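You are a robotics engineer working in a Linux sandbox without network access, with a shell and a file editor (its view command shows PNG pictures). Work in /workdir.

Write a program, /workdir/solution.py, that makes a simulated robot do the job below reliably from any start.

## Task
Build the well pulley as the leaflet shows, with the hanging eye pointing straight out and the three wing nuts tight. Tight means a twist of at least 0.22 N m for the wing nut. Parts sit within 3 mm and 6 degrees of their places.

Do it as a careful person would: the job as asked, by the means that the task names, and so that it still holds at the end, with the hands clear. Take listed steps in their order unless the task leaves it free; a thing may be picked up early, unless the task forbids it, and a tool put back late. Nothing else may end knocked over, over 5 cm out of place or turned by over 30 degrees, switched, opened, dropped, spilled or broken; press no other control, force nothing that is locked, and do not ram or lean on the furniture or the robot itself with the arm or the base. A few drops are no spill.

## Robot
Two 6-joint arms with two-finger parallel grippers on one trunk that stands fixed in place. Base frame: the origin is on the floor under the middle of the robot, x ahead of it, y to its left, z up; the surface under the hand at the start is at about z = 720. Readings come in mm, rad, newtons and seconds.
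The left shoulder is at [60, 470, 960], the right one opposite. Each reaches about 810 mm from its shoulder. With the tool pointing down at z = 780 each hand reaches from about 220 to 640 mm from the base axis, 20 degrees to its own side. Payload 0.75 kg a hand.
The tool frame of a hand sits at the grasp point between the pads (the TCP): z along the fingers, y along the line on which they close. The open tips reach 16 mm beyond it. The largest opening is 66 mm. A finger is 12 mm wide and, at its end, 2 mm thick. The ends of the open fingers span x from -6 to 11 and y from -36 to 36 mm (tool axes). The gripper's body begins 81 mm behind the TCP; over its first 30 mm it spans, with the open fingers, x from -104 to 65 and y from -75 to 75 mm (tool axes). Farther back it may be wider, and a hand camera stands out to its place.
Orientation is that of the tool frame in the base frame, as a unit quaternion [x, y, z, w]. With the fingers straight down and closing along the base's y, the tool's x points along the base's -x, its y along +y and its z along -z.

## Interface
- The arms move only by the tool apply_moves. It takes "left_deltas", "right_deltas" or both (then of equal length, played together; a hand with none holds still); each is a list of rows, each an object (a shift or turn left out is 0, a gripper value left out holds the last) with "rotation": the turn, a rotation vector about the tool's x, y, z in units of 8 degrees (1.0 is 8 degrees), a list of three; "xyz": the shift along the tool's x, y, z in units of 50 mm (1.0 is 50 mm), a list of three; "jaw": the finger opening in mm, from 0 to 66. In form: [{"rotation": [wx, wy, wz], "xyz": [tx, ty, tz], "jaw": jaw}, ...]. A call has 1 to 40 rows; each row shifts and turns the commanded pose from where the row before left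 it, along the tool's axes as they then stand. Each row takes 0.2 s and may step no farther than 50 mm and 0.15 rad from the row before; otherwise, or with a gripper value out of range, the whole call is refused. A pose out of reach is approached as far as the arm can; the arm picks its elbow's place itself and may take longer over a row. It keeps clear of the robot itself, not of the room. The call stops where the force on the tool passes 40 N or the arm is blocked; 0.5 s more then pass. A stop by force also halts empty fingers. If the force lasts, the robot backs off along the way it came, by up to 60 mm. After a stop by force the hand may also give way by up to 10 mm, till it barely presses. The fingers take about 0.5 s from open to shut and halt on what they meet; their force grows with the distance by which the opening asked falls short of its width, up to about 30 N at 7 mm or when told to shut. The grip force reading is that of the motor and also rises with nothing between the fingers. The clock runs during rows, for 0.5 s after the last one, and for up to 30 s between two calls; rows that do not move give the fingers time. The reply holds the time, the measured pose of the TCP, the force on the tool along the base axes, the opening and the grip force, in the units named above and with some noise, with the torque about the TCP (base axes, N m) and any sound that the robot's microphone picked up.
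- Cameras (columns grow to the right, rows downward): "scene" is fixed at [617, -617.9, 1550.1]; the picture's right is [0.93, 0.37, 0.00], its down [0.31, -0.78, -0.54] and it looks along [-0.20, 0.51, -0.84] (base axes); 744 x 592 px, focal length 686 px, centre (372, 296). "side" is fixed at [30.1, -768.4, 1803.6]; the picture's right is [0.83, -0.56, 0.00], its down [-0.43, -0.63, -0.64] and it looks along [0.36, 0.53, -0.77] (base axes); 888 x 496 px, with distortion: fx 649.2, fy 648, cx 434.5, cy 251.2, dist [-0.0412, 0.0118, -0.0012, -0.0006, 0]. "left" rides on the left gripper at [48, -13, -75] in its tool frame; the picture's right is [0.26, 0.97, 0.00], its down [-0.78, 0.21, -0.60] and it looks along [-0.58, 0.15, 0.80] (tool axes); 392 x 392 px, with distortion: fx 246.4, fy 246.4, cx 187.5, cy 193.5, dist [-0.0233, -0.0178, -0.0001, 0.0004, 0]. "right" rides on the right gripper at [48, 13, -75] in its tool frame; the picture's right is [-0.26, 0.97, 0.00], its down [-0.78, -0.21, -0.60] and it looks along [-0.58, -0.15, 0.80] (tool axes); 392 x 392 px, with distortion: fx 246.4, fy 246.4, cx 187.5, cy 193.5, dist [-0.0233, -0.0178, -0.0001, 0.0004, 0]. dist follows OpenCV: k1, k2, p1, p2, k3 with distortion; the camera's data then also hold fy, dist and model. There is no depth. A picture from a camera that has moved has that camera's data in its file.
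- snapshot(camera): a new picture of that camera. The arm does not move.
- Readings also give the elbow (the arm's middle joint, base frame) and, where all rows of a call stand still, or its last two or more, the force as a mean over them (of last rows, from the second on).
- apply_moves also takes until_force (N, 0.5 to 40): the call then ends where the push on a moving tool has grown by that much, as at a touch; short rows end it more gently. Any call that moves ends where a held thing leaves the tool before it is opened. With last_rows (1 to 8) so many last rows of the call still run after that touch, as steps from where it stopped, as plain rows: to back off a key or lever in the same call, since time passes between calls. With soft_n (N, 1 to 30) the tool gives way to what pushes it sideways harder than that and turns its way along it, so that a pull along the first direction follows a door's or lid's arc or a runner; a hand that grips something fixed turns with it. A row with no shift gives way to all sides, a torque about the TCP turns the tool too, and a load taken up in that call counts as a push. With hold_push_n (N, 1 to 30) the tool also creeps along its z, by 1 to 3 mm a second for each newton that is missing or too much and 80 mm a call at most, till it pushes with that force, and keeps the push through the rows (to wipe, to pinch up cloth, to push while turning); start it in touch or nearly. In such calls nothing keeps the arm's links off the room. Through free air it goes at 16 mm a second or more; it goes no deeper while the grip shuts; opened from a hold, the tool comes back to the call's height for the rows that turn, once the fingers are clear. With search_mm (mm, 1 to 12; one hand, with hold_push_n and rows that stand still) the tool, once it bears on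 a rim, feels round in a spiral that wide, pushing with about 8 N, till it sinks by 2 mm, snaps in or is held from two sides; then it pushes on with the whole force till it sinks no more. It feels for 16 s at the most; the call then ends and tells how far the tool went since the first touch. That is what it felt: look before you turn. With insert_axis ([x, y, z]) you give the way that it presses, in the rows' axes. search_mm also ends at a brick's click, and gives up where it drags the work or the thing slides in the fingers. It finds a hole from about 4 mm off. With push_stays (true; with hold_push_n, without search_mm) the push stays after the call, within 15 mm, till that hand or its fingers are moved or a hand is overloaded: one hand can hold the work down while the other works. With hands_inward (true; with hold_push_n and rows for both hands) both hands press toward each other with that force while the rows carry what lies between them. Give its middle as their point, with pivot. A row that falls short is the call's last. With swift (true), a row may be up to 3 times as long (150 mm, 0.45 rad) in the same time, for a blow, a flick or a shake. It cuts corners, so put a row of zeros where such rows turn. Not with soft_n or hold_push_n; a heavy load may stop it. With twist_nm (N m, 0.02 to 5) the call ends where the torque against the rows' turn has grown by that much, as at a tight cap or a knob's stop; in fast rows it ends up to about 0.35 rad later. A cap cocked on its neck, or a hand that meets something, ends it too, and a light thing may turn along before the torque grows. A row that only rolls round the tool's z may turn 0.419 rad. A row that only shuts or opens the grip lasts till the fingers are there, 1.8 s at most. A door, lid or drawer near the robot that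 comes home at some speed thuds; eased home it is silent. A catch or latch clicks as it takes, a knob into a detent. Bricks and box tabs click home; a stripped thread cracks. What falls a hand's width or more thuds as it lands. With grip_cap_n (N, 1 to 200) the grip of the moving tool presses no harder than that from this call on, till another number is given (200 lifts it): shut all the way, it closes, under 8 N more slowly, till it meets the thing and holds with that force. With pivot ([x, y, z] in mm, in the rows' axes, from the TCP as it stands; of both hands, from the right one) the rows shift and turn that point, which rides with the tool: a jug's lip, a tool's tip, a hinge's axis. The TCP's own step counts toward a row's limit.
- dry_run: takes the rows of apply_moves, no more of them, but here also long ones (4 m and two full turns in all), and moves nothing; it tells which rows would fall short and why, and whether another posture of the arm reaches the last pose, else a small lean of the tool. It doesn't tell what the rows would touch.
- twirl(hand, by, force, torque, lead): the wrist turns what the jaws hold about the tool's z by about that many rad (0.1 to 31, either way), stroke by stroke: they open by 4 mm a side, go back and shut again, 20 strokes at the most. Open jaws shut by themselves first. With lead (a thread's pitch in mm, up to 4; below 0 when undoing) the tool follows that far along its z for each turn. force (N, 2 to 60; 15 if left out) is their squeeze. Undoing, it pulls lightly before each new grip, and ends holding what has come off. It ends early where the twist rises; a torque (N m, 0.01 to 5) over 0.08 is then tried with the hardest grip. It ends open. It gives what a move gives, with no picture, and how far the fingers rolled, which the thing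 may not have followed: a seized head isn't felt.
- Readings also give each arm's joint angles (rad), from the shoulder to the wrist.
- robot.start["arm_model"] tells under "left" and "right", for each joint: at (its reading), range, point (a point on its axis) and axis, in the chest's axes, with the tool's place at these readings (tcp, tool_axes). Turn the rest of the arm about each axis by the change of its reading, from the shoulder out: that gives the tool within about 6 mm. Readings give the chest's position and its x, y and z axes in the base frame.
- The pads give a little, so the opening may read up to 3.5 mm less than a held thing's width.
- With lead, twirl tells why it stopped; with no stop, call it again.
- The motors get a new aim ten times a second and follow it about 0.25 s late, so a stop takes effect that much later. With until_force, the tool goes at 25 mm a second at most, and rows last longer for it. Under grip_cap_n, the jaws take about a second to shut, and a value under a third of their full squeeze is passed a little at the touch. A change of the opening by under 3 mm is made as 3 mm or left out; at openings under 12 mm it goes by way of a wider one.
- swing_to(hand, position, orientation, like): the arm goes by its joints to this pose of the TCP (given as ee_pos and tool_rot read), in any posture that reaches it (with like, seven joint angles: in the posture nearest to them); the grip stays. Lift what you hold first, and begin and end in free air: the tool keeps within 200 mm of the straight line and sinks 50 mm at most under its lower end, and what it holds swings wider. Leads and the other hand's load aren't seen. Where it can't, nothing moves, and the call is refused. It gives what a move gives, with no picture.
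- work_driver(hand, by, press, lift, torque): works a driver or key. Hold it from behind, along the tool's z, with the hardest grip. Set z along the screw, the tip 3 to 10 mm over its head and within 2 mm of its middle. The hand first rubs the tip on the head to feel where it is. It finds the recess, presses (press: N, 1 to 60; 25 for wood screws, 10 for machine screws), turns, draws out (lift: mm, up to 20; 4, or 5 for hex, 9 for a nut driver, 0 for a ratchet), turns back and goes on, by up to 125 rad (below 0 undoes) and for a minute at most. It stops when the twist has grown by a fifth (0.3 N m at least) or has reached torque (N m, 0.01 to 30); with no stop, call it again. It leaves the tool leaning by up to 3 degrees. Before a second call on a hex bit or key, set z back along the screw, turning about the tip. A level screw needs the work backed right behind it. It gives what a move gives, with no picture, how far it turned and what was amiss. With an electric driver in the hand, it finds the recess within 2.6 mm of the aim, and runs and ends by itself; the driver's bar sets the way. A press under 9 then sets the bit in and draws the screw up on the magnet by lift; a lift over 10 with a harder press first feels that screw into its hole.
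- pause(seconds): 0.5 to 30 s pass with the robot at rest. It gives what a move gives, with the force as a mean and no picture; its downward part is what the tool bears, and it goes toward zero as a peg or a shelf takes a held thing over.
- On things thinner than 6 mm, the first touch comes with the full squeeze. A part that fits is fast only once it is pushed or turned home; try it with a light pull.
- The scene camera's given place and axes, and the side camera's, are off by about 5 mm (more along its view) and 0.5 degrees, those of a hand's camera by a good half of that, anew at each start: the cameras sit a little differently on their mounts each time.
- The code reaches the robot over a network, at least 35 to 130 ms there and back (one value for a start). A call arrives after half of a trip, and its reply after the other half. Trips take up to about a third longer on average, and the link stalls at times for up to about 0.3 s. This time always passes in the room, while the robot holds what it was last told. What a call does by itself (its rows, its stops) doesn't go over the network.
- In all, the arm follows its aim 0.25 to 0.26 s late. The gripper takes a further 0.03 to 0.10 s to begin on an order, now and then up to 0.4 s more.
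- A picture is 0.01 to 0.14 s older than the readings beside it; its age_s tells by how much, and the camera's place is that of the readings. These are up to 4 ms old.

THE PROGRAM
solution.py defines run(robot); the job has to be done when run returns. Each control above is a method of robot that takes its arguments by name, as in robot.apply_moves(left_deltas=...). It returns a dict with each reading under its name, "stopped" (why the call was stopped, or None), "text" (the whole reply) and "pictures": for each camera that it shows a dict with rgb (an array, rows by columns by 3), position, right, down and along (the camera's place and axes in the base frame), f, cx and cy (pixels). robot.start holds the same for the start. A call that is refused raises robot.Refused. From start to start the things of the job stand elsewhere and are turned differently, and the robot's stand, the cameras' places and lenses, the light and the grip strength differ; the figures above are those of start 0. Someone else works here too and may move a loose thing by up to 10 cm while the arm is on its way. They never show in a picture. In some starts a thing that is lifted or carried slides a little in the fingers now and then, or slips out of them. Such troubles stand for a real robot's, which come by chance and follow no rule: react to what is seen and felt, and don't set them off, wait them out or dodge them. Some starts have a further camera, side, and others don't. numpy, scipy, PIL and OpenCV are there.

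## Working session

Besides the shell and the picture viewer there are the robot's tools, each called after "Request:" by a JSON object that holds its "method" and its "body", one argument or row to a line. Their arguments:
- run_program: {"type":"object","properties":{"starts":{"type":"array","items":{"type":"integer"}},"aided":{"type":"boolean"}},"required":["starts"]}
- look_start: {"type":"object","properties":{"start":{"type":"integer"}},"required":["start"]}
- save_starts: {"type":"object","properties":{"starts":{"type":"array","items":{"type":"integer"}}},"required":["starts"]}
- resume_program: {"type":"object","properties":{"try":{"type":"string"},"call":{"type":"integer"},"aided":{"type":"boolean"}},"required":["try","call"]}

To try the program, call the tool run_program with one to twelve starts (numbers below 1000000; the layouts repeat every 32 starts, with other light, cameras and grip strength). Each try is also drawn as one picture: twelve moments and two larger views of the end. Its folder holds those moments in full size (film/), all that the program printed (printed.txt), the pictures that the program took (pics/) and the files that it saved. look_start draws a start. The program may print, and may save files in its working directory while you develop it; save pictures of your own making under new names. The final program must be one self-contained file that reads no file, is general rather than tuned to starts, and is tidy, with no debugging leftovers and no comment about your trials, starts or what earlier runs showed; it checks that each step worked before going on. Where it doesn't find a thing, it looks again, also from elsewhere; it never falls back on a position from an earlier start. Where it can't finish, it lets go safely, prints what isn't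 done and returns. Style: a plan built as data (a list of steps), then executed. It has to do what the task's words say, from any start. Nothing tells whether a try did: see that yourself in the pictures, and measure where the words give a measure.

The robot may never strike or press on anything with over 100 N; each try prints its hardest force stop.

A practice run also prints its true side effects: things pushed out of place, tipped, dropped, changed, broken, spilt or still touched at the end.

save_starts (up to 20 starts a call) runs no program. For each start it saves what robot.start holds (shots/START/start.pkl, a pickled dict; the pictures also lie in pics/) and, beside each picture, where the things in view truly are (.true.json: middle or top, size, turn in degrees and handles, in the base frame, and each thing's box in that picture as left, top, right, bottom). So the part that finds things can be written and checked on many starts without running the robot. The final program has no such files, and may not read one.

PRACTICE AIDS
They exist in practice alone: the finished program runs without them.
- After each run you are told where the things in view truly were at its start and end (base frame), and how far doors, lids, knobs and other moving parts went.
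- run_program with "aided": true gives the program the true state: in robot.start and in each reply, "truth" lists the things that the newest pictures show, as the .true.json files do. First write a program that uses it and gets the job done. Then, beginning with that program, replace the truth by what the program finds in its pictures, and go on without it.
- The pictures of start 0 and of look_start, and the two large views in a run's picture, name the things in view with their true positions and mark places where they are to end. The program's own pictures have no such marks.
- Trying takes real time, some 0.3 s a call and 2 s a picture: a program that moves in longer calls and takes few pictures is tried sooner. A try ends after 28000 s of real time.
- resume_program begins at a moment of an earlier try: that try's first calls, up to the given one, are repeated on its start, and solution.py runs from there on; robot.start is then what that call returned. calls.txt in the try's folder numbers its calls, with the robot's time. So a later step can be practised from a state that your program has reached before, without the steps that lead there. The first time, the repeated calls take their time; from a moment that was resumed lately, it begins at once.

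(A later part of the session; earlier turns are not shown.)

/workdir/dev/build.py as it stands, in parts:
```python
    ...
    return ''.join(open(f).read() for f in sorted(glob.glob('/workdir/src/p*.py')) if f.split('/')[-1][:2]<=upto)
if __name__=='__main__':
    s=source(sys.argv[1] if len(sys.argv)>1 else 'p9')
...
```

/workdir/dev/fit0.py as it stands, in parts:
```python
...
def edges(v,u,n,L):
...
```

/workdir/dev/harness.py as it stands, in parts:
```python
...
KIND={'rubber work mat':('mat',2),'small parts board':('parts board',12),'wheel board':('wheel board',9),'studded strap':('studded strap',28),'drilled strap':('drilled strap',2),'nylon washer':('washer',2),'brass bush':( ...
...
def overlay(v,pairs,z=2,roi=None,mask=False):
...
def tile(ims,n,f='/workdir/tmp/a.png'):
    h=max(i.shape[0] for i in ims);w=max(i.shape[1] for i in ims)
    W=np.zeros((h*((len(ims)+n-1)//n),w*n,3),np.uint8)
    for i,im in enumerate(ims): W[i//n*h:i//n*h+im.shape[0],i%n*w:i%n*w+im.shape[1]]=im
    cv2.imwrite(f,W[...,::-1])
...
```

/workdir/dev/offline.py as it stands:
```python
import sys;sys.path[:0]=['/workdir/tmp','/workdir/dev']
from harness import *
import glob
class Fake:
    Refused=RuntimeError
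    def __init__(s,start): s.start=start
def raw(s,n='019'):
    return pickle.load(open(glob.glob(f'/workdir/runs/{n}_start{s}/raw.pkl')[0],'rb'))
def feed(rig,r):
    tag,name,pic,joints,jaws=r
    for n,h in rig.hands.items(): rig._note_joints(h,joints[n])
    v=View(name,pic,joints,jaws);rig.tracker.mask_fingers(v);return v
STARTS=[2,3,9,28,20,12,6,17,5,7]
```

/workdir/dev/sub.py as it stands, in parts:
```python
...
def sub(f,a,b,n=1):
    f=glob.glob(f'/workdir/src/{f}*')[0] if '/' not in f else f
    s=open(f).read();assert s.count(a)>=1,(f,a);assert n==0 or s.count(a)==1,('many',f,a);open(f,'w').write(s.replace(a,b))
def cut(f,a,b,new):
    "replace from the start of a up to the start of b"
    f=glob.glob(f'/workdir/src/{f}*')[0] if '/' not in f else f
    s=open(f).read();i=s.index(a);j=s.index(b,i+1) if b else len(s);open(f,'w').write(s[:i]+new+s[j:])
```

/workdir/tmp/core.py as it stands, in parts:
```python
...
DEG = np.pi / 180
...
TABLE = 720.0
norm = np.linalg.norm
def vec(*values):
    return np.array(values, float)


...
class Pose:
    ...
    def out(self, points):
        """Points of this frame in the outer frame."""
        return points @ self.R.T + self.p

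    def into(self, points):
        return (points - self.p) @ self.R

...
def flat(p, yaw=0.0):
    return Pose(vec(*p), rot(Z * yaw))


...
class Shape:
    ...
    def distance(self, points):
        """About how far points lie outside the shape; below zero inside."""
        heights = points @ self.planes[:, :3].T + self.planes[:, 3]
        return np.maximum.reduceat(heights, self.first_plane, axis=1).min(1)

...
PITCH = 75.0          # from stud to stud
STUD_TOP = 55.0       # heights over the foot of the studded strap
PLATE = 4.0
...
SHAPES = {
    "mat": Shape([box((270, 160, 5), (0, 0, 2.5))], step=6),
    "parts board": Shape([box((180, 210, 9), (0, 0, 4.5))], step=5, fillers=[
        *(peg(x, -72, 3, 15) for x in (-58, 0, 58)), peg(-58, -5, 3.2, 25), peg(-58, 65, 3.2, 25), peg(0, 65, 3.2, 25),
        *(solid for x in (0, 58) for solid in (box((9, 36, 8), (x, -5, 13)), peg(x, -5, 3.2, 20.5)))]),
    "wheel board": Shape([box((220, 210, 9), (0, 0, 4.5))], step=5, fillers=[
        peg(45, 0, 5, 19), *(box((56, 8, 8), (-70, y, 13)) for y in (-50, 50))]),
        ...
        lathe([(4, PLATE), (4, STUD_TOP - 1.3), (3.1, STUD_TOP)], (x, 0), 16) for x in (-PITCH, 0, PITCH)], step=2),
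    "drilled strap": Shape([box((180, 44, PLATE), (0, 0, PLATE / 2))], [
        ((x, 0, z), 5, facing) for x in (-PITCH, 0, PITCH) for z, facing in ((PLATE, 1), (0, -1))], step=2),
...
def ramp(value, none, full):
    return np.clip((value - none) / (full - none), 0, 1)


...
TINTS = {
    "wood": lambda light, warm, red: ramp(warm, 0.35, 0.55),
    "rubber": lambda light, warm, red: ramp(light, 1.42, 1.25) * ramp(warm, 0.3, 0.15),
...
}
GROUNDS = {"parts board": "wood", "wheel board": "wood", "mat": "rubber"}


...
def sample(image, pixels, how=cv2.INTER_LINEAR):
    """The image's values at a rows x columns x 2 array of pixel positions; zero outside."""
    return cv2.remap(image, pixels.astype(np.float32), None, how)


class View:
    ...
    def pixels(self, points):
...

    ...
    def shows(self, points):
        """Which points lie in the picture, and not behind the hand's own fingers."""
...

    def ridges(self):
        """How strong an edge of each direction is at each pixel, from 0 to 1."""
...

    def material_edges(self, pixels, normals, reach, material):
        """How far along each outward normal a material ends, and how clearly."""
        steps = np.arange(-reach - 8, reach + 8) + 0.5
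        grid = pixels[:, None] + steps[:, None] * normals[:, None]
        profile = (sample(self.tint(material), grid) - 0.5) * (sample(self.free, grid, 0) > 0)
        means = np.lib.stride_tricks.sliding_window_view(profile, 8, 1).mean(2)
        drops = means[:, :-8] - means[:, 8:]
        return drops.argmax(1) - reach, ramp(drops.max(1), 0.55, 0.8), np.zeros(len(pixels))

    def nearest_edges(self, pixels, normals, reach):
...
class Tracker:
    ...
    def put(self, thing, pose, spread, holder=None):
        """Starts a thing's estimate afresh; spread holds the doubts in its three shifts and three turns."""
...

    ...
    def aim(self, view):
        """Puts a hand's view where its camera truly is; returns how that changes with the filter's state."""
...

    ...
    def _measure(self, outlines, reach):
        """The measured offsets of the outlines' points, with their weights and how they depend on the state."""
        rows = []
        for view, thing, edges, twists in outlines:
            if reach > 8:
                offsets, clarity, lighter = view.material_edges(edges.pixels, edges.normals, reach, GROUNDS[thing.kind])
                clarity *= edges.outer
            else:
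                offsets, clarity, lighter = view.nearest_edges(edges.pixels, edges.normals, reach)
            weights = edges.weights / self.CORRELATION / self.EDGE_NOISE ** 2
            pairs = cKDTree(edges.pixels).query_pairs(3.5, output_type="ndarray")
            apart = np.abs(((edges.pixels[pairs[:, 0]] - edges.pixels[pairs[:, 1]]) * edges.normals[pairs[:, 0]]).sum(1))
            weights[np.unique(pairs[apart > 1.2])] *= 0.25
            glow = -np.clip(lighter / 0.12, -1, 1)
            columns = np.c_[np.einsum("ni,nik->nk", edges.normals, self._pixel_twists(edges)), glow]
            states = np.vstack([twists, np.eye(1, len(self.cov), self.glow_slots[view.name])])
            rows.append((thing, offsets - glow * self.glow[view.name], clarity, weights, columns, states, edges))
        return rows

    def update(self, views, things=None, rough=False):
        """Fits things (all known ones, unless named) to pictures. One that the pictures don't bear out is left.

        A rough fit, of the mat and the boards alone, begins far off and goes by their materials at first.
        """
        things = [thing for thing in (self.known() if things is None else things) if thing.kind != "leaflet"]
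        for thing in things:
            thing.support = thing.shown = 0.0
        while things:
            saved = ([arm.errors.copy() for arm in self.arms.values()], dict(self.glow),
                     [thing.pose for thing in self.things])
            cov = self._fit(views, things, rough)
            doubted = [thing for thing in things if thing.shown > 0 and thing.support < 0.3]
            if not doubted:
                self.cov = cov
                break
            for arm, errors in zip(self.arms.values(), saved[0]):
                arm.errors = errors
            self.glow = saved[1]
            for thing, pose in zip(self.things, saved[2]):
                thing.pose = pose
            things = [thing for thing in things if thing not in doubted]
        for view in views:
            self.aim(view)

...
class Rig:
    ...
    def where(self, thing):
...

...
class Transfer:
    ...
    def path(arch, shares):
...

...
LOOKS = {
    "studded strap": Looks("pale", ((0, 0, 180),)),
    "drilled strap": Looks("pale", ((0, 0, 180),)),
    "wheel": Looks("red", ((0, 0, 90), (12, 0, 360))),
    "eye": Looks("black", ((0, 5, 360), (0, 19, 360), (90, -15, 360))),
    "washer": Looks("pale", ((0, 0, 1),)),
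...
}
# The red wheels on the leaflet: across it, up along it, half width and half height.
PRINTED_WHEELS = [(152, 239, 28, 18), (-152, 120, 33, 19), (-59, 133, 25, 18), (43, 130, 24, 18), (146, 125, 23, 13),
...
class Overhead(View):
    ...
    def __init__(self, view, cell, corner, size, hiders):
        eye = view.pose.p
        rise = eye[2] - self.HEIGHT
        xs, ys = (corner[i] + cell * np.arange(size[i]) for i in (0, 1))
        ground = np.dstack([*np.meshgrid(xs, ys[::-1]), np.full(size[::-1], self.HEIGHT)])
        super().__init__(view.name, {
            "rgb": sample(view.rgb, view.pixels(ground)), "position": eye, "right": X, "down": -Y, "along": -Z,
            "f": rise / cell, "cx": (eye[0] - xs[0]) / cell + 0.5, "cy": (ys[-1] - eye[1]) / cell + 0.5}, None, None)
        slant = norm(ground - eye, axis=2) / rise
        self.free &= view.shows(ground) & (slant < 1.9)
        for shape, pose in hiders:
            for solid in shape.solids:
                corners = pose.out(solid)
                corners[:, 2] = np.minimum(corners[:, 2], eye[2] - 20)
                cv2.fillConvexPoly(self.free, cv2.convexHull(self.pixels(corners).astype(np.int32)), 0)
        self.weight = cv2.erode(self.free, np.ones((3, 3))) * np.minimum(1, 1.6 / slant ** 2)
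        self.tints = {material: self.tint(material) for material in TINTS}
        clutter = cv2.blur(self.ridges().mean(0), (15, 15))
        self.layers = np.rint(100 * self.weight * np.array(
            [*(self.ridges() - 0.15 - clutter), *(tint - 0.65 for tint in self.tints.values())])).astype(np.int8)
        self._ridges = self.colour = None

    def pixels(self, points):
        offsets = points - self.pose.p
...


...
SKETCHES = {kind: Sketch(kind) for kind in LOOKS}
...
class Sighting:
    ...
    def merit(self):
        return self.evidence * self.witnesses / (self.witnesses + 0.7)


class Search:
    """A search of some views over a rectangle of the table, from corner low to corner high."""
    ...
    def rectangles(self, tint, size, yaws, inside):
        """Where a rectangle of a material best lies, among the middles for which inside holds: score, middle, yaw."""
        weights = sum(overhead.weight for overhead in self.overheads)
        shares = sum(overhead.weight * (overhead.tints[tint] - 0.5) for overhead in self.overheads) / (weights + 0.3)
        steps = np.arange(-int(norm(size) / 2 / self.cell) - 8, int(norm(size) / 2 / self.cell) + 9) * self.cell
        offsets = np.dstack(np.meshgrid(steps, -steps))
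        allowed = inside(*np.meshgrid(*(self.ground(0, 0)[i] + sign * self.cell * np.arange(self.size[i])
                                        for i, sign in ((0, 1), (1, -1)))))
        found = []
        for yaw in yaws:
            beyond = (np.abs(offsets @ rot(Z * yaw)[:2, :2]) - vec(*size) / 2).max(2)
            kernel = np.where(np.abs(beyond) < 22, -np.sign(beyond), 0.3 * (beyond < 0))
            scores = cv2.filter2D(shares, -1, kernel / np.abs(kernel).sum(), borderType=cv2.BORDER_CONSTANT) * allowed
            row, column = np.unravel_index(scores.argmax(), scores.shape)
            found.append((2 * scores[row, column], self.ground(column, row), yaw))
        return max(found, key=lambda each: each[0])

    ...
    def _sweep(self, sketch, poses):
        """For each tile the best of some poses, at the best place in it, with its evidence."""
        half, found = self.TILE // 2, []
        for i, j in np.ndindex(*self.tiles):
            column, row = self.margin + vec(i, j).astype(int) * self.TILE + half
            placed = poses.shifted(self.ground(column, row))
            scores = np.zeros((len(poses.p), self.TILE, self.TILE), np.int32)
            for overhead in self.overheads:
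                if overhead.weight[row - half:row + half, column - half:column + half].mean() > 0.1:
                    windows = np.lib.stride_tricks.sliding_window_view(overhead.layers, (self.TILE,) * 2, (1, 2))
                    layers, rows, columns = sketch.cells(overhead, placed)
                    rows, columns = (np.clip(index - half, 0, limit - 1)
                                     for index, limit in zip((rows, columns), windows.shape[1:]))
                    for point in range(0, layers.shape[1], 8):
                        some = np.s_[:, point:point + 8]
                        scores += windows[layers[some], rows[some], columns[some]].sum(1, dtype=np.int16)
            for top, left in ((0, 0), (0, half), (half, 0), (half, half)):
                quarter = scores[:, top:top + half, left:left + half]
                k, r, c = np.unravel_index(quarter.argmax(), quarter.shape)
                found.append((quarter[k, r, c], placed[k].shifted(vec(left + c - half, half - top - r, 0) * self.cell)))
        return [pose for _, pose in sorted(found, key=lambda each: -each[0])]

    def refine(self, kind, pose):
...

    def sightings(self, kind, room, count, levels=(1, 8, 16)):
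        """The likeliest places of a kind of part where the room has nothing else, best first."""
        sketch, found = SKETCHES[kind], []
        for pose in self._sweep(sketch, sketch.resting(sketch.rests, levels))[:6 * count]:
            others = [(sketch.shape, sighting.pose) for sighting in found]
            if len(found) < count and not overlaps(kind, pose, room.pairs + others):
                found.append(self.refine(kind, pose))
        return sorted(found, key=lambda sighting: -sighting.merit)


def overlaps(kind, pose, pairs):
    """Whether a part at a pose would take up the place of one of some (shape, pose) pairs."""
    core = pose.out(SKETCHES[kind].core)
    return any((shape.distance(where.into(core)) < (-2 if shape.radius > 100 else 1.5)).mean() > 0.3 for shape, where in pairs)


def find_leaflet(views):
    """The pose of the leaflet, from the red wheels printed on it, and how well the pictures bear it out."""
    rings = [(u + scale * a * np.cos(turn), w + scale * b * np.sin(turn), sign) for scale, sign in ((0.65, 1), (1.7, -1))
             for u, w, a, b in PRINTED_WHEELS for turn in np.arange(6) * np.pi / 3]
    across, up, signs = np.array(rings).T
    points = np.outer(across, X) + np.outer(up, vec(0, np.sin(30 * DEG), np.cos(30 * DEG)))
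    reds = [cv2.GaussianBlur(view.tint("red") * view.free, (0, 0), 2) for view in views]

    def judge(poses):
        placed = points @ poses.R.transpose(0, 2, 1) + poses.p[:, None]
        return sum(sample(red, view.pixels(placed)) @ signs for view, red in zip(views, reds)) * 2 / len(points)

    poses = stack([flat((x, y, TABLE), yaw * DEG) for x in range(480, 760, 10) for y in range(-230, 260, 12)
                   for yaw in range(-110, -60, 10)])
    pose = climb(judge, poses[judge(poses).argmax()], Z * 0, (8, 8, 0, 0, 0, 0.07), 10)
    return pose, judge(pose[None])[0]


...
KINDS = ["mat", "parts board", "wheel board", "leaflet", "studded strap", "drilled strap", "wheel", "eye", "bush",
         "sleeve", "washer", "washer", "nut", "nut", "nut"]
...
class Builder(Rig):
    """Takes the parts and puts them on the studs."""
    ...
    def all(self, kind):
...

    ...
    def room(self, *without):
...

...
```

View /workdir/tmp/a.png

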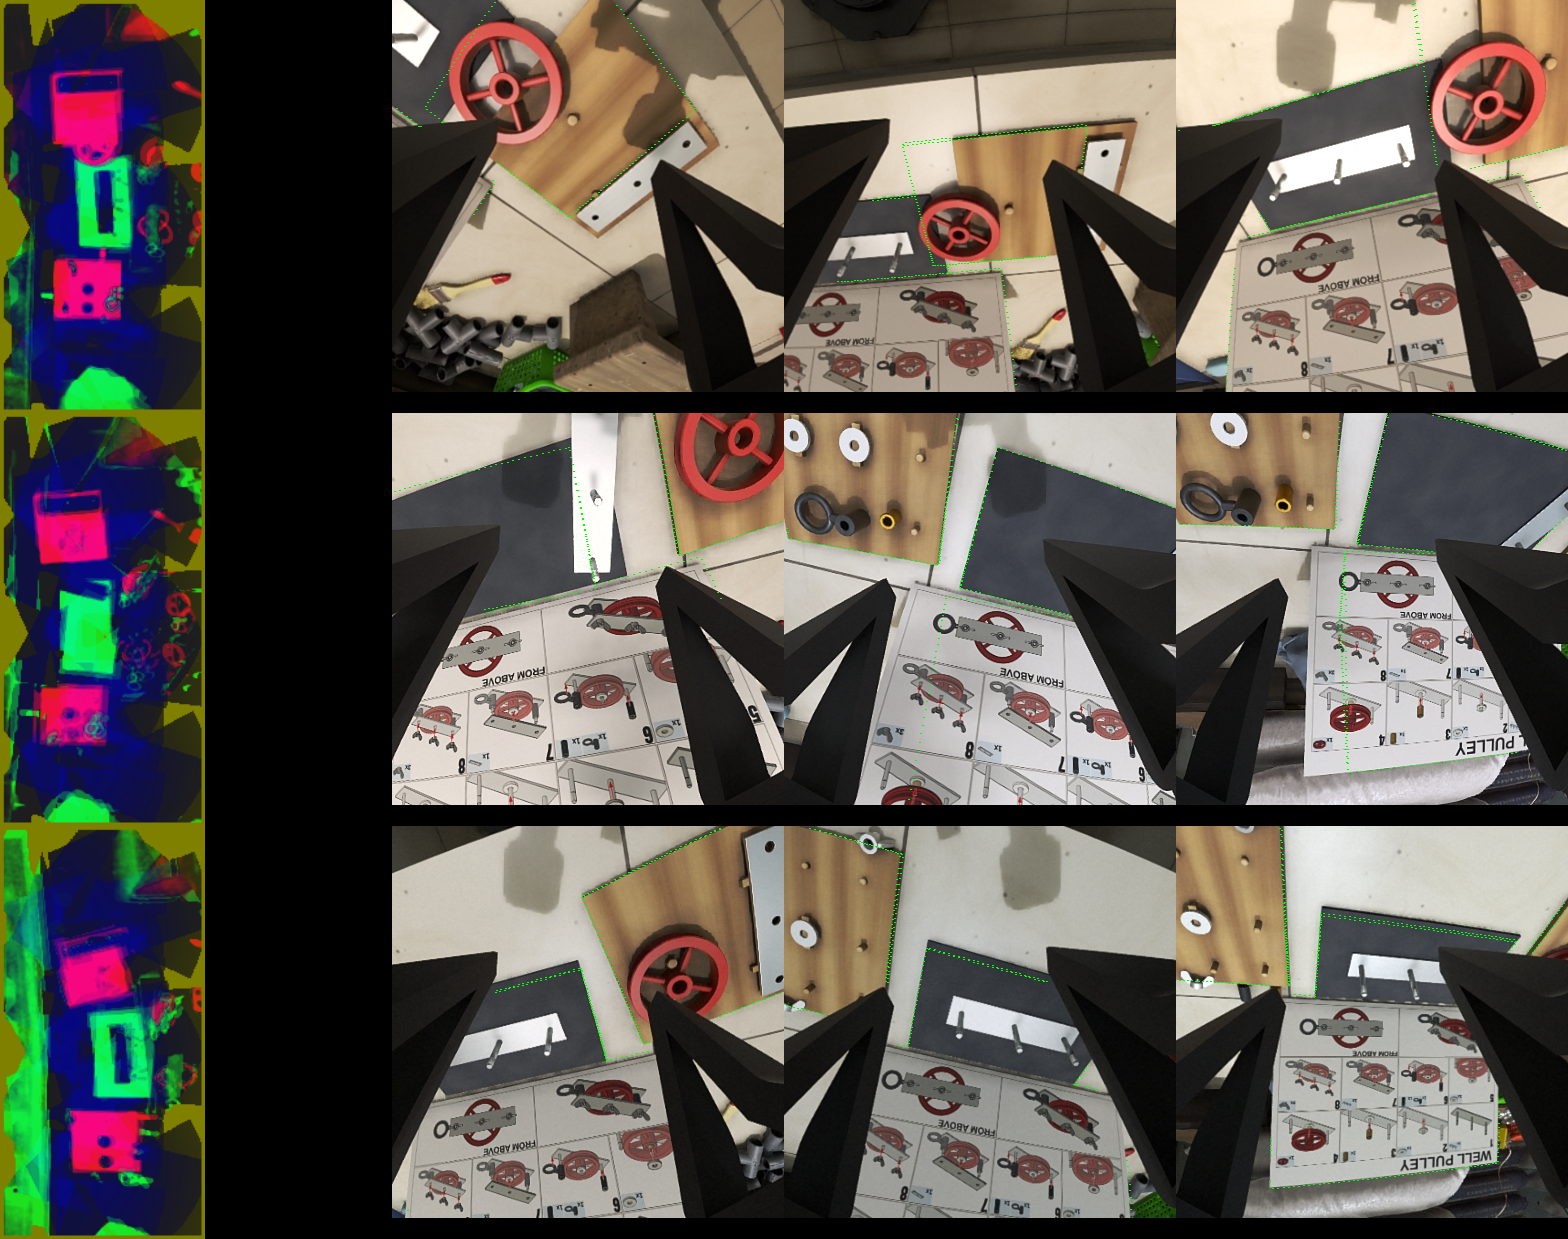

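```bash
cd /workdir; python3 - <<'E'
import sys;sys.path[:0]=['dev']
from sub import *
sub('p3','''"wood": lambda light, warm, red: ramp(warm, 0.35, 0.55),''','''"wood": lambda light, warm, red: ramp(warm, 0.35, 0.55) * (1 - 0.5 * ramp(2 * red - warm, 0.1, 0.35)),''')
sub('p3','GROUNDS = {"parts board": "wood", "wheel board": "wood", "mat": "rubber"}\n','')
sub('p3','''    def material_edges(self, pixels, normals, reach, material):
        """How far along each outward normal a material ends, and how clearly."""
        steps = np.arange(-reach - 8, reach + 8) + 0.5
        grid = pixels[:, None] + steps[:, None] * normals[:, None]
        profile = (sample(self.tint(material), grid) - 0.5) * (sample(self.free, grid, 0) > 0)
        means = np.lib.stride_tricks.sliding_window_view(profile, 8, 1).mean(2)
        drops = means[:, :-8] - means[:, 8:]
        return drops.argmax(1) - reach, ramp(drops.max(1), 0.55, 0.8), np.zeros(len(pixels))
''','''    def wood_edges(self, pixels, normals, reach):
        """How far along each outward normal the wood ends for good, and how clearly."""
        steps = np.arange(-reach - 8, reach + 8) + 0.5
        grid = pixels[:, None] + steps[:, None] * normals[:, None]
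        wood, free = sample(self.tint("wood"), grid), sample(self.free, grid, 0) > 0
        means = np.lib.stride_tricks.sliding_window_view((wood - 0.5) * free, 8, 1).mean(2)
        beyond = np.cumsum((wood * free)[:, ::-1], 1)[:, ::-1]
        drops = means[:, :-8] - means[:, 8:] - 0.2 * np.c_[beyond[:, 16:], 0 * beyond[:, 0]]
        return drops.argmax(1) - reach, ramp(drops.max(1), 0.5, 0.75), np.zeros(len(pixels))
''')
sub('p3','view.material_edges(edges.pixels, edges.normals, reach, GROUNDS[thing.kind])','view.wood_edges(edges.pixels, edges.normals, reach)')
sub('p3','A rough fit, of the mat and the boards alone, begins far off and goes by their materials at first.','A rough fit, of the boards alone, may begin far off and goes by their colour at first.')
sub('p6','''        shares = sum(overhead.weight * (overhead.tints[tint] - 0.5) for overhead in self.overheads) / (weights + 0.3)''','''        shares = sum(overhead.weight * (overhead.tints[tint] - 0.25) for overhead in self.overheads) / (weights + 0.3)''')
sub('p6','np.where(np.abs(beyond) < 22, -np.sign(beyond), 0.3 * (beyond < 0))','np.where(np.abs(beyond) < 20, -np.sign(beyond), 0.2 * (beyond < 0))')
E
cat src/p*.py > tmp/core.py
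cat > dev/f1.py <<'E'
import sys;sys.path[:0]=['/workdir/dev']
from offline import *
def tru(start,kind): return [t for t in start['truth'] if t['name'] in KIND and KIND[t['name']][0]==kind]
def grounds(rig,V,start,say=False):
    S=Search(V,(260,-520),(680,520),4,margin=60);out='';T=rig.tracker
    for kind,tint,size,inside in (('parts board','wood',(180,210),lambda x,y:y<-50),('wheel board','wood',(220,210),lambda x,y:y>50)):
        sc,p,yaw=S.rectangles(tint,size,np.arange(-130,-49,4)*DEG,inside)
        T.put(rig.all(kind)[0],flat(p+Z*TABLE,yaw),(20,20,.1,.001,.001,.1))
    T.update(V,rough=True)
    p,sc=find_leaflet(V);T.put(rig.all('leaflet')[0],p,np.zeros(6));leaf=[(SHAPES['leaflet'],p)]
    S=Search(V,(260,-250),(680,250),4,leaf,margin=60)
    s2,p,yaw=S.rectangles('rubber',(270,160),np.arange(-130,-49,3)*DEG,lambda x,y:(x>350)&(abs(y)<200));mat=rig.all('mat')[0]
    T.put(mat,flat(p+Z*TABLE,yaw),(8,8,.1,.001,.001,.05))
    for n in ('right','left'): T.update([v for v in V if v.name==n],[mat]);out+=' s%.2f'%mat.support
    for v in V: T.aim(v)
    p,sc=find_leaflet(V);T.put(rig.all('leaflet')[0],p,np.zeros(6))
    for kind in KINDS[:3]:
        th=rig.all(kind)[0];out+=''.join(' | %s %.1f s%.2f'%((th.pose.p-t['centre'])[:2],th.pose.yaw/DEG-t['yaw'],th.support) for t in tru(start,kind))
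    out+=' leaf %.2f %s %.1f'%(sc,p.out(Y*100.5)[:2],p.yaw/DEG)
    if say: print(out.replace('array',''))
if __name__=='__main__':
  for s in STARTS:
    start,R,err=raw(s);rig=Builder(Fake(start));V=[feed(rig,r) for r in R[:14]]
    print(s,end='');grounds(rig,V,start,True)
E
time python3 dev/f1.py
```

```text
2 s0.85 s0.88 | [-2.8 -4.3] -0.8 s0.88 | [-6.6 -4.2] -0.8 s0.86 | [ 0.5 -3.9] -0.7 s0.95 leaf 3.42 [748.2 -15.9] -90.7
3 s0.93 s0.98 | [-2.9  0.1] -0.4 s0.98 | [-3.6  0.1] -0.0 s0.92 | [-3.  -0.1] -0.1 s0.94 leaf 2.46 [647.4  -9.7] -89.7
9 s0.83 s0.91 | [ 0.1 -3. ] -0.3 s0.91 | [-0.9 -1.2] -0.3 s0.91 | [ 2.  -2.9] -0.6 s0.99 leaf 2.61 [699.8  37.1] -90.0
28 s0.95 s0.86 | [-1.3  2.4] 0.5 s0.86 | [-0.7  2.8] 0.1 s0.88 | [-3.1  3.5] -0.2 s0.91 leaf 2.97 [698.6  44.1] -89.6
20 s0.91 s0.77 | [ 3.5 -5.1] -0.6 s0.77 | [ 0.8 -5.3] -0.3 s0.96 | [ 6.2 -4.3] -0.8 s0.95 leaf 2.75 [653.9  34.5] -90.2
12 s0.87 s0.82 | [ 1.2 -2.5] 0.0 s0.82 | [ 1.3 -1. ] -0.2 s0.92 | [  1.  -56.2] 0.1 s0.59 leaf 2.52 [701.9  89.9] -89.6
6 s0.95 s0.77 | [ 0.4 -5.8] -0.9 s0.77 | [-1.9 -5.1] -0.7 s0.95 | [ 3.8 -4.4] -0.7 s0.91 leaf 2.37 [651.4 -66.8] -91.0
17 s0.90 s0.39 | [2.6 1.8] 0.1 s0.39 | [3.1 1. ] 0.2 s0.89 | [ 4.4 -5.4] -0.3 s0.91 leaf 2.98 [753.7 -10.8] -90.3
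5 s0.81 s0.93 | [8.9 6.7] 0.5 s0.93 | [11.1  6.1] 0.6 s0.89 | [6.4 6. ] 0.5 s0.96 leaf 2.81 [709.3  -0.5] -89.2
7 s0.85 s0.73 | [2.8 0.8] 0.3 s0.73 | [2.1 1.2] -0.0 s0.92 | [1.6 1.7] 0.5 s0.97 leaf 2.68 [752.2 -57.4] -89.5
real	0m29.304s
user	0m27.543s
sys	0m1.620s
```

```bash
cd /workdir; python3 - <<'E'
import sys;sys.path[:0]=['dev']
from sub import *
sub('p3','(1 - 0.5 * ramp(2 * red - warm, 0.1, 0.35))','ramp(2 * red - warm, 0.35, 0.1)')
sub('p6','''        weights = sum(overhead.weight for overhead in self.overheads)
        shares = sum(overhead.weight * (overhead.tints[tint] - 0.25) for overhead in self.overheads) / (weights + 0.3)''',
'''        weights = sum(overhead.weight for overhead in self.overheads)
        gap = cv2.getStructuringElement(cv2.MORPH_ELLIPSE, (int(30 / self.cell) * 2 + 1,) * 2)
        shares = sum(overhead.weight * (cv2.morphologyEx(overhead.tints[tint], cv2.MORPH_CLOSE, gap) - 0.5)
                     for overhead in self.overheads) / (weights + 0.3)''')
E
cat src/p*.py > tmp/core.py
cat > dev/f2.py <<'E'
import sys;sys.path[:0]=['/workdir/dev']
from f1 import *
HOME={'studded strap':('mat',(110,150)),'drilled strap':('wheel board',(120,130)),'wheel':('wheel board',(130,150))}
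def job(s):
    start,R,err=raw(s);rig=Builder(Fake(start));V=[feed(rig,r) for r in R[:14]]
    print(s,end='');grounds(rig,V,start,True);SS={};t0=time.time()
    for kind in LOOKS:
        g,half=HOME.get(kind,('parts board',(160,150)));c=rig.all(g)[0].pose.p[:2]
        if kind!='wheel' and g not in SS: SS[g]=Search(V,c-half,c+half,1.5,[(SHAPES['leaflet'],rig.all('leaflet')[0].pose)])
        T=tru(start,kind);F=SS[g].sightings(kind,rig.room(),len(T)+3);out=[]
        for f in F:
            c=f.pose.out(SHAPES[kind].centre if kind!='eye' else vec(29,0,17.5));t=min(T,key=lambda t:norm(c-t['centre']));d=norm(c-t['centre'])
            out.append(('*' if d<16 else '')+'%.2f/%.1f'%(f.evidence,f.witnesses)+('(t%.0f:%.0f)'%(f.pose.tilt/DEG,t['tilt']) if d<16 else ''))
        for th,f in zip(rig.all(kind),F): rig.tracker.put(th,f.pose,(1,1,1,.05,.05,.05))
        print('   ',kind[:6],*out,end=';')
    print('%.0fs'%(time.time()-t0))
for s in map(int,sys.argv[1:]): job(s)
E
python3 dev/f2.py 2 3 9 28 20 > tmp/o1 2>&1 & python3 dev/f2.py 12 6 17 5 7 > tmp/o2 2>&1; wait; cat tmp/o1 tmp/o2
```

```text
2 s0.85 s0.88 | [-2.9 -4.3] -0.8 s0.88 | [-6.6 -4.2] -0.8 s0.86 | [ 0.5 -3.8] -0.7 s0.96 leaf 3.42 [748.1 -15.8] -90.7
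    studde *0.48/3.2(t0:0) 0.21/4.0 0.17/3.8 0.17/3.5;    drille *0.50/3.9(t1:0) 0.26/3.4 0.25/3.4 0.24/3.9;    wheel *0.43/3.6(t1:0) *0.30/3.5(t6:0) *0.22/3.7(t10:0) 0.12/3.8;    eye *0.36/2.1(t17:19) 0.09/4.0 0.07/4.6 0.07/3.1;    washer *0.50/4.4(t3:0) *0.46/4.4(t2:0) *0.49/2.4(t2:0) 0.20/3.7 0.19/2.2;    bush 0.63/0.2 *0.29/0.7(t96:90) 0.60/0.2 0.11/0.9;    sleeve 0.22/5.0 0.21/5.1 *0.25/1.5(t101:90) 0.14/4.3;    nut *0.32/3.9(t117:117) *0.26/3.8(t164:163) 0.22/4.4 0.18/4.8 0.17/4.7 0.16/5.0;16s
3 s0.94 s0.98 | [-2.9  0. ] -0.4 s0.98 | [-3.6  0. ] -0.0 s0.92 | [-3.  -0.1] -0.1 s0.93 leaf 2.46 [647.4  -9.7] -89.7
    studde *0.52/3.5(t1:0) 0.35/2.7 0.32/2.6 0.31/2.3;    drille *0.56/3.0(t2:0) 0.26/3.5 0.23/3.5 0.22/3.7;    wheel *0.45/4.5(t2:0) *0.11/4.6(t7:0) 0.04/3.8 0.04/3.7;    eye *0.20/3.2(t5:5) 0.13/1.9 0.05/2.1 0.05/3.4;    washer *0.51/4.6(t1:0) *0.52/2.6(t2:0) *0.51/2.7(t7:0) 0.24/3.9 0.23/3.9;    bush *0.29/2.0(t2:0) 0.18/1.4 0.22/0.5 0.05/2.0;    sleeve *0.36/1.4(t3:0) 0.22/1.0 0.12/5.2 0.09/2.0;    nut *0.28/3.1(t7:0) *0.24/3.9(t110:117) 0.18/4.7 0.17/4.9 0.14/4.9 0.14/4.9;15s
9 s0.83 s0.91 | [ 0.2 -3. ] -0.3 s0.91 | [-0.8 -1.3] -0.3 s0.91 | [ 1.8 -2.9] -0.6 s1.00 leaf 2.62 [699.9  37.1] -89.9
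    studde *0.51/2.8(t0:0) 0.20/4.0 0.15/3.0 0.14/3.1;    drille *0.55/2.6(t2:0) 0.26/3.8 *0.22/2.7(t1:0) 0.11/3.1;    wheel *0.46/4.6(t1:0) *0.34/4.7(t4:0) *0.24/4.4(t8:0) 0.10/4.2;    eye *0.36/3.6(t4:5) 0.30/1.1 0.17/1.9 0.11/3.4;    washer *0.50/5.6(t1:0) *0.49/5.0(t2:0) *0.43/5.7(t5:0) 0.19/2.5 0.13/2.6;    bush *0.44/2.4(t1:0) 0.62/0.4 0.52/0.3 0.13/4.8;    sleeve *0.38/4.8(t1:0) 0.26/3.6 0.19/2.8 0.18/4.2;    nut *0.31/3.2(t114:117) *0.26/4.0(t7:0) *0.27/3.0(t7:0) 0.18/3.7 0.14/4.5 0.14/4.4;15s
28 s0.95 s0.86 | [-1.3  2.4] 0.5 s0.86 | [-0.7  2.7] 0.1 s0.88 | [-3.1  3.5] -0.2 s0.91 leaf 2.97 [698.7  44. ] -89.7
    studde *0.50/2.8(t1:0) 0.45/1.4 0.14/4.0 0.14/4.0;    drille *0.56/3.1(t1:0) 0.36/3.2 0.35/3.1 0.25/3.1;    wheel *0.44/4.5(t3:2) 0.14/4.4 -0.04/3.8 -0.04/4.6;    eye *0.42/3.3(t6:5) 0.23/1.9 0.11/3.6 0.10/3.2;    washer *0.51/5.7(t1:0) *0.50/5.1(t3:0) 0.13/3.9 0.12/3.3 0.10/4.9;    bush *0.34/2.0(t2:0) 0.15/3.8 0.17/1.1 0.10/1.5;    sleeve *0.39/3.9(t2:0) 0.26/3.4 0.26/3.2 0.16/4.4;    nut *0.33/3.9(t118:117) *0.33/2.6(t109:117) 0.22/4.4 0.19/4.7 0.18/4.5 0.18/4.2;12s
20 s0.91 s0.76 | [ 3.5 -5.1] -0.6 s0.76 | [ 0.8 -5.3] -0.3 s0.95 | [ 6.1 -4.2] -0.8 s0.95 leaf 2.75 [653.8  34.5] -90.1
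    studde *0.51/3.0(t1:0) 0.21/3.3 0.19/3.6 0.18/3.3;    drille *0.53/3.1(t1:0) 0.26/3.1 0.25/3.2 0.24/3.9;    wheel *0.43/4.4(t3:0) -0.03/3.7 -0.04/3.0 -0.08/3.1;    eye *0.40/4.6(t4:5) *0.21/4.7(t10:5) 0.18/1.5 0.12/3.5;    washer *0.51/4.9(t2:0) *0.51/3.9(t4:0) *0.47/3.9(t11:0) 0.19/4.0 0.11/4.2;    bush *0.38/4.8(t1:0) 0.71/0.2 0.40/0.4 0.11/2.1;    sleeve *0.45/2.2(t92:90) 0.22/2.6 0.21/2.7 0.18/3.9;    nut *0.31/3.3(t116:117) 0.19/5.5 0.18/4.5 0.18/4.3 0.18/4.1 0.16/4.3;11s
12 s0.87 s0.82 | [-3.   2.9] 0.3 s0.82 | [-1.2  4. ] 0.2 s0.92 | [-4.4  2.8] 0.4 s0.86 leaf 2.56 [697.7  94.5] -89.7
    studde 0.26/3.6 0.21/3.1 0.17/3.2 0.13/3.8;    drille *0.57/3.1(t2:0) 0.37/2.8 0.24/2.9 0.24/2.9;    wheel *0.43/4.8(t9:7) *0.38/4.8(t8:7) 0.10/4.7 -0.09/1.3;    eye *0.24/3.6(t5:5) 0.22/1.6 *0.10/2.6(t5:5) 0.10/2.2;    washer *0.50/5.8(t3:0) *0.51/4.9(t2:0) 0.13/3.3 0.12/3.3 0.11/4.6;    bush *0.28/3.6(t92:90) 0.66/0.4 0.13/3.5 0.11/2.2;    sleeve *0.39/2.3(t91:90) 0.23/3.5 0.22/3.3 0.15/2.5;    nut *0.39/3.3(t121:117) *0.25/3.9(t7:0) 0.23/3.5 0.21/4.9 0.20/3.8 0.15/4.4;17s
6 s0.95 s0.78 | [ 0.4 -5.8] -0.9 s0.78 | [-1.9 -5.1] -0.7 s0.96 | [ 3.8 -4.4] -0.7 s0.91 leaf 2.37 [651.4 -66.9] -91.0
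    studde *0.56/3.4(t1:0) 0.47/1.7 0.24/4.3 0.17/3.7;    drille *0.55/4.4(t1:0) 0.32/3.2 0.31/3.2 0.26/3.4;    wheel *0.45/3.5(t2:0) 0.09/3.0 -0.06/2.8 -0.07/2.1;    eye *0.39/2.5(t17:19) 0.20/1.7 0.15/1.8 0.13/2.0;    washer *0.51/3.5(t7:0) *0.50/3.0(t16:0) 0.16/4.5 0.12/5.9 0.12/4.8;    bush *0.38/4.2(t1:0) 0.14/1.6 0.18/0.5 0.09/2.0;    sleeve *0.42/1.5(t87:90) 0.17/4.8 0.17/5.1 0.20/2.0;    nut *0.25/3.8(t3:0) 0.19/4.1 0.18/3.5 0.17/5.1 0.17/5.0 0.17/5.3;15s
17 s0.90 s0.80 | [ 4.3 -2. ] 0.0 s0.80 | [ 4.1 -2.7] -0.0 s0.89 | [ 4.7 -1.7] -0.2 s0.91 leaf 3.00 [755.4 -10.7] -89.8
    studde *0.48/2.9(t1:0) 0.23/3.2 0.15/3.8 0.12/4.1;    drille *0.55/2.9(t1:0) 0.26/3.3 0.23/2.8 0.21/4.3;    wheel *0.44/4.2(t1:0) *0.31/4.3(t2:0) *0.15/4.3(t8:0) 0.13/3.7;    eye *0.31/2.8(t3:5) 0.14/2.6 *0.13/2.9(t3:5) 0.14/1.3;    washer *0.50/4.4(t0:0) *0.48/4.4(t2:0) *0.50/2.8(t2:0) 0.20/2.5 0.16/3.7;    bush *0.35/4.3(t3:0) 0.38/0.7 0.09/3.0 0.04/2.0;    sleeve *0.36/3.0(t94:90) 0.35/0.8 0.14/4.9 0.08/4.2;    nut *0.35/2.6(t111:117) *0.30/3.2(t113:117) *0.21/5.2(t2:0) 0.18/4.6 0.17/4.6 0.16/4.7;15s
5 s0.81 s0.93 | [8.9 6.7] 0.5 s0.93 | [11.2  6.1] 0.6 s0.89 | [6.4 6. ] 0.5 s0.96 leaf 2.81 [709.2  -0.3] -89.2
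    studde *0.52/3.0(t0:0) 0.16/3.7 0.15/3.6 0.11/3.6;    drille *0.55/3.2(t1:0) 0.22/4.2 0.21/3.0 0.17/3.2;    wheel *0.47/4.8(t1:0) *0.35/4.9(t4:0) *0.14/4.7(t12:0) -0.06/3.6;    eye *0.34/3.5(t3:5) 0.13/3.7 0.09/3.8 0.09/4.0;    washer *0.46/5.6(t1:0) *0.51/2.4(t3:0) *0.44/5.6(t1:0) *0.49/2.4(t6:0) 0.12/4.5;    bush *0.46/6.0(t3:0) 0.16/4.7 0.31/0.5 0.02/0.4;    sleeve *0.45/4.7(t1:0) 0.27/3.9 0.16/4.6 0.13/4.8;    nut *0.27/4.0(t6:0) 0.20/4.3 0.19/4.8 0.18/4.4 0.17/4.9 0.16/4.9;12s
7 s0.85 s0.73 | [2.8 0.8] 0.3 s0.73 | [2.1 1.2] -0.0 s0.92 | [1.6 1.7] 0.5 s0.97 leaf 2.68 [752.2 -57.4] -89.5
    studde 0.44/1.6 0.21/3.8 0.17/4.3 0.15/3.6;    drille *0.53/4.3(t1:0) 0.26/3.2 0.25/3.3 0.22/3.9;    wheel *0.42/4.2(t1:0) 0.14/4.1 0.12/4.0 0.16/0.1;    eye *0.38/2.4(t5:5) *0.25/2.3(t2:5) 0.07/4.7 0.06/4.0;    washer *0.50/2.8(t2:0) *0.50/2.4(t3:0) 0.15/4.5 0.12/4.8 0.13/2.8;    bush *0.41/4.0(t3:0) 0.15/3.0 0.17/0.2 0.04/3.2;    sleeve *0.39/3.0(t4:0) *0.33/3.0(t4:0) 0.24/5.6 0.12/4.9;    nut 0.21/4.4 0.20/4.4 0.18/4.7 0.17/5.8 0.17/5.1 0.12/6.6;12s
```

```bash
cd /workdir; python3 - <<'E'
import sys;sys.path[:0]=['dev']
from sub import *
sub('p6','''        clutter = cv2.blur(self.ridges().mean(0), (15, 15))
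        self.layers = np.rint(100 * self.weight * np.array(
            [*(self.ridges() - 0.15 - clutter), *(tint - 0.65 for tint in self.tints.values())])).astype(np.int8)
''','''        clutter = cv2.blur(self.ridges().mean(0), (15, 15))
        coded = np.clip(self.colour * 80 + 40, 0, 255).astype(np.uint8)
        stands_out = ramp(norm(coded - cv2.medianBlur(coded, int(30 / cell) * 2 + 1).astype(np.float32), axis=2), 6, 14)
        materials = [tint * (1 if material == "pale" else stands_out) - 0.6 for material, tint in self.tints.items()]
        self.layers = np.rint(100 * self.weight * np.array([*(self.ridges() - 0.15 - clutter), *materials])).astype(np.int8)
''')
sub('p6','self.witnesses / (self.witnesses + 0.7)','self.witnesses / (self.witnesses + 1)')
sub('p6','''            for top, left in ((0, 0)''','''            scores = scores / (1 + witnesses[row - half:row + half, column - half:column + half])
            for top, left in ((0, 0)''')
sub('p6','''        half, found = self.TILE // 2, []
''','''        half, found = self.TILE // 2, []
        witnesses = cv2.blur(sum(overhead.weight for overhead in self.overheads), (int(sketch.shape.radius / self.cell),) * 2)
''')
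sub('p6','''            others = [(sketch.shape, sighting.pose) for sighting in found]
            if len(found) < count and not overlaps(kind, pose, room.pairs + others):
                found.append(self.refine(kind, pose))
        return sorted(found, key=lambda sighting: -sighting.merit)
''','''            if len(found) < count and not overlaps(kind, pose, room.pairs + [(sketch.shape, each.pose) for each in found]):
                found.append(self.refine(kind, pose))
        return sorted(found, key=lambda sighting: -sighting.merit)
''')
cut('p6','def overlaps(','def find_leaflet','''def overlaps(kind, pose, pairs):
    """Whether a part at a pose would take up the place of one of some (shape, pose) pairs."""
    own, core = SHAPES[kind], pose.out(SKETCHES[kind].core)
    return any((shape.distance(where.into(core)) < (-2 if shape.radius > 100 else 1.5)).mean() > 0.3
               or shape is own and norm((where.out(own.centre) - pose.out(own.centre))[:2]) < 0.6 * min(own.radius, 25)
               for shape, where in pairs)


''')
sub('/workdir/dev/f2.py',"'%.2f/%.1f'%(f.evidence,f.witnesses)+('(t%.0f:%.0f)'%(f.pose.tilt/DEG,t['tilt']) if d<16 else '')","'%.0f'%(100*f.merit)+('(t%.0f:%.0f)'%(f.pose.tilt/DEG,t['tilt']) if d<16 and abs(f.pose.tilt/DEG-t['tilt'])>8 else '')")
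sub('/workdir/dev/f2.py',"grounds(rig,V,start,True)","grounds(rig,V,start)")
sub('/workdir/dev/f2.py',"print('   ',kind[:6],*out,end=';')","print('',kind[:4],*out[:len(T)+1],end=';')")
sub('/workdir/dev/f2.py',"len(T)+3","2*len(T)+3")
E
cat src/p*.py > tmp/core.py
python3 dev/f2.py 2 3 9 28 20 > tmp/o1 2>&1 & python3 dev/f2.py 12 6 17 5 7 > tmp/o2 2>&1; wait; cat tmp/o1 tmp/o2
```

```text
2 stud *38 18; dril *41 21; whee *35 *23; eye *25 10; wash *42 *39 *36; bush *12 11; slee *16(t103:90) 12; nut *25 *22 19 18;19s
3 stud *41 27; dril *43 22; whee *38 *7(t14:0); eye *16 10; wash *43 *39 21; bush *20 10; slee *19 9; nut *22 *20 17 17;16s
9 stud *23 17; dril *41 18; whee *39 *20; eye *30 15; wash *44 *42 *38; bush *31 16; slee *33 18; nut *24 22 *22 *21;13s
28 stud *38 27; dril *43 28; whee *37 *10; eye *33 7; wash *45 *43 12; bush *23 13; slee *32 15; nut *27 *25 *21 18;13s
20 stud *40 31; dril *42 20; whee *36 2; eye *34 12; wash *44 *42 *38(t11:0); bush *33 13; slee *31 14; nut *24 21 18 18;12s
12 stud 21 17; dril *44 28; whee *37 9; eye *20 14; wash *44 *43 13; bush *23 18; slee *27 19; nut *31 *22 19 19;20s
6 stud *44 31; dril *46 25; whee *36 6; eye *28 14; wash *41 *38(t16:0) 20; bush *32 9; slee *26 18; nut *23 *22 *21 21;15s
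17 stud *37 27; dril *42 22; whee *36 *13; eye *22 10; wash *42 *40 *36; bush *29 15; slee *28 19; nut *25 *24 *19 18;14s
5 stud *40 14; dril *43 14; whee *40 *13(t12:0); eye *28 8; wash *40 *38 *37; bush *40 14; slee *38 15; nut *23 *21 19 17;12s
7 stud 28 24; dril *45 22; whee *35 12; eye *27 7; wash *38 *36 13; bush *34 11; slee *31 16; nut *21 *20 18 17;13s
```

```bash
cd /workdir; python3 - <<'E'
import sys;sys.path[:0]=['dev']
from sub import *
sub('p6','''    return any((shape.distance(where.into(core)) < (-2 if shape.radius > 100 else 1.5)).mean() > 0.3
               or shape is own and norm((where.out(own.centre) - pose.out(own.centre))[:2]) < 0.6 * min(own.radius, 25)
               for shape, where in pairs)''','''    return any((shape.distance(where.into(core)) < 1.5).mean() > 0.3
               or shape is own and norm((where.out(own.centre) - pose.out(own.centre))[:2]) < 0.6 * min(own.radius, 25)
               for shape, where in pairs if not any(shape is SHAPES[ground] for ground in GROUNDS))''')
sub('p6','# The red wheels on','GROUNDS = ("mat", "parts board", "wheel board")\n# The red wheels on')
E
cat src/p*.py > tmp/core.py
cat > dev/f3.py <<'E'
import sys;sys.path[:0]=['/workdir/dev']
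from f1 import *
ims=[]
for s in map(int,sys.argv[1:]):
    start,R,err=raw(s);rig=Builder(Fake(start));V=[feed(rig,r) for r in R[:14]]
    grounds(rig,V,start);c=rig.all('parts board')[0].pose.p[:2];half=(160,150)
    S=Search(V,c-half,c+half,1.5,[(SHAPES['leaflet'],rig.all('leaflet')[0].pose)])
    for kind in list(LOOKS)[3:]:
        T=tru(start,kind);F=S.sightings(kind,rig.room(),2*len(T)+3)
        if kind=='nut': break
        for th in rig.all(kind):
            f=[f for f in F if not overlaps(kind,f.pose,rig.room().pairs)][0];rig.tracker.put(th,f.pose,(1,1,1,.05,.05,.05))
    for f in F[:7]:
        c=f.pose.out(SHAPES[kind].centre);v=min([v for v in V if v.shows(c[None])[0]],key=lambda v:norm(v.pose.p-c))
        im=overlay(v,[(SHAPES['nut'],f.pose)],4,(c,110)).copy();cv2.putText(im,'%.0f'%(100*f.merit),(5,20),0,.7,(255,0,255),2);ims.append(im)
tile(ims,7)
E
python3 dev/f3.py 9 20 12 6
```

```text
(no output)
```

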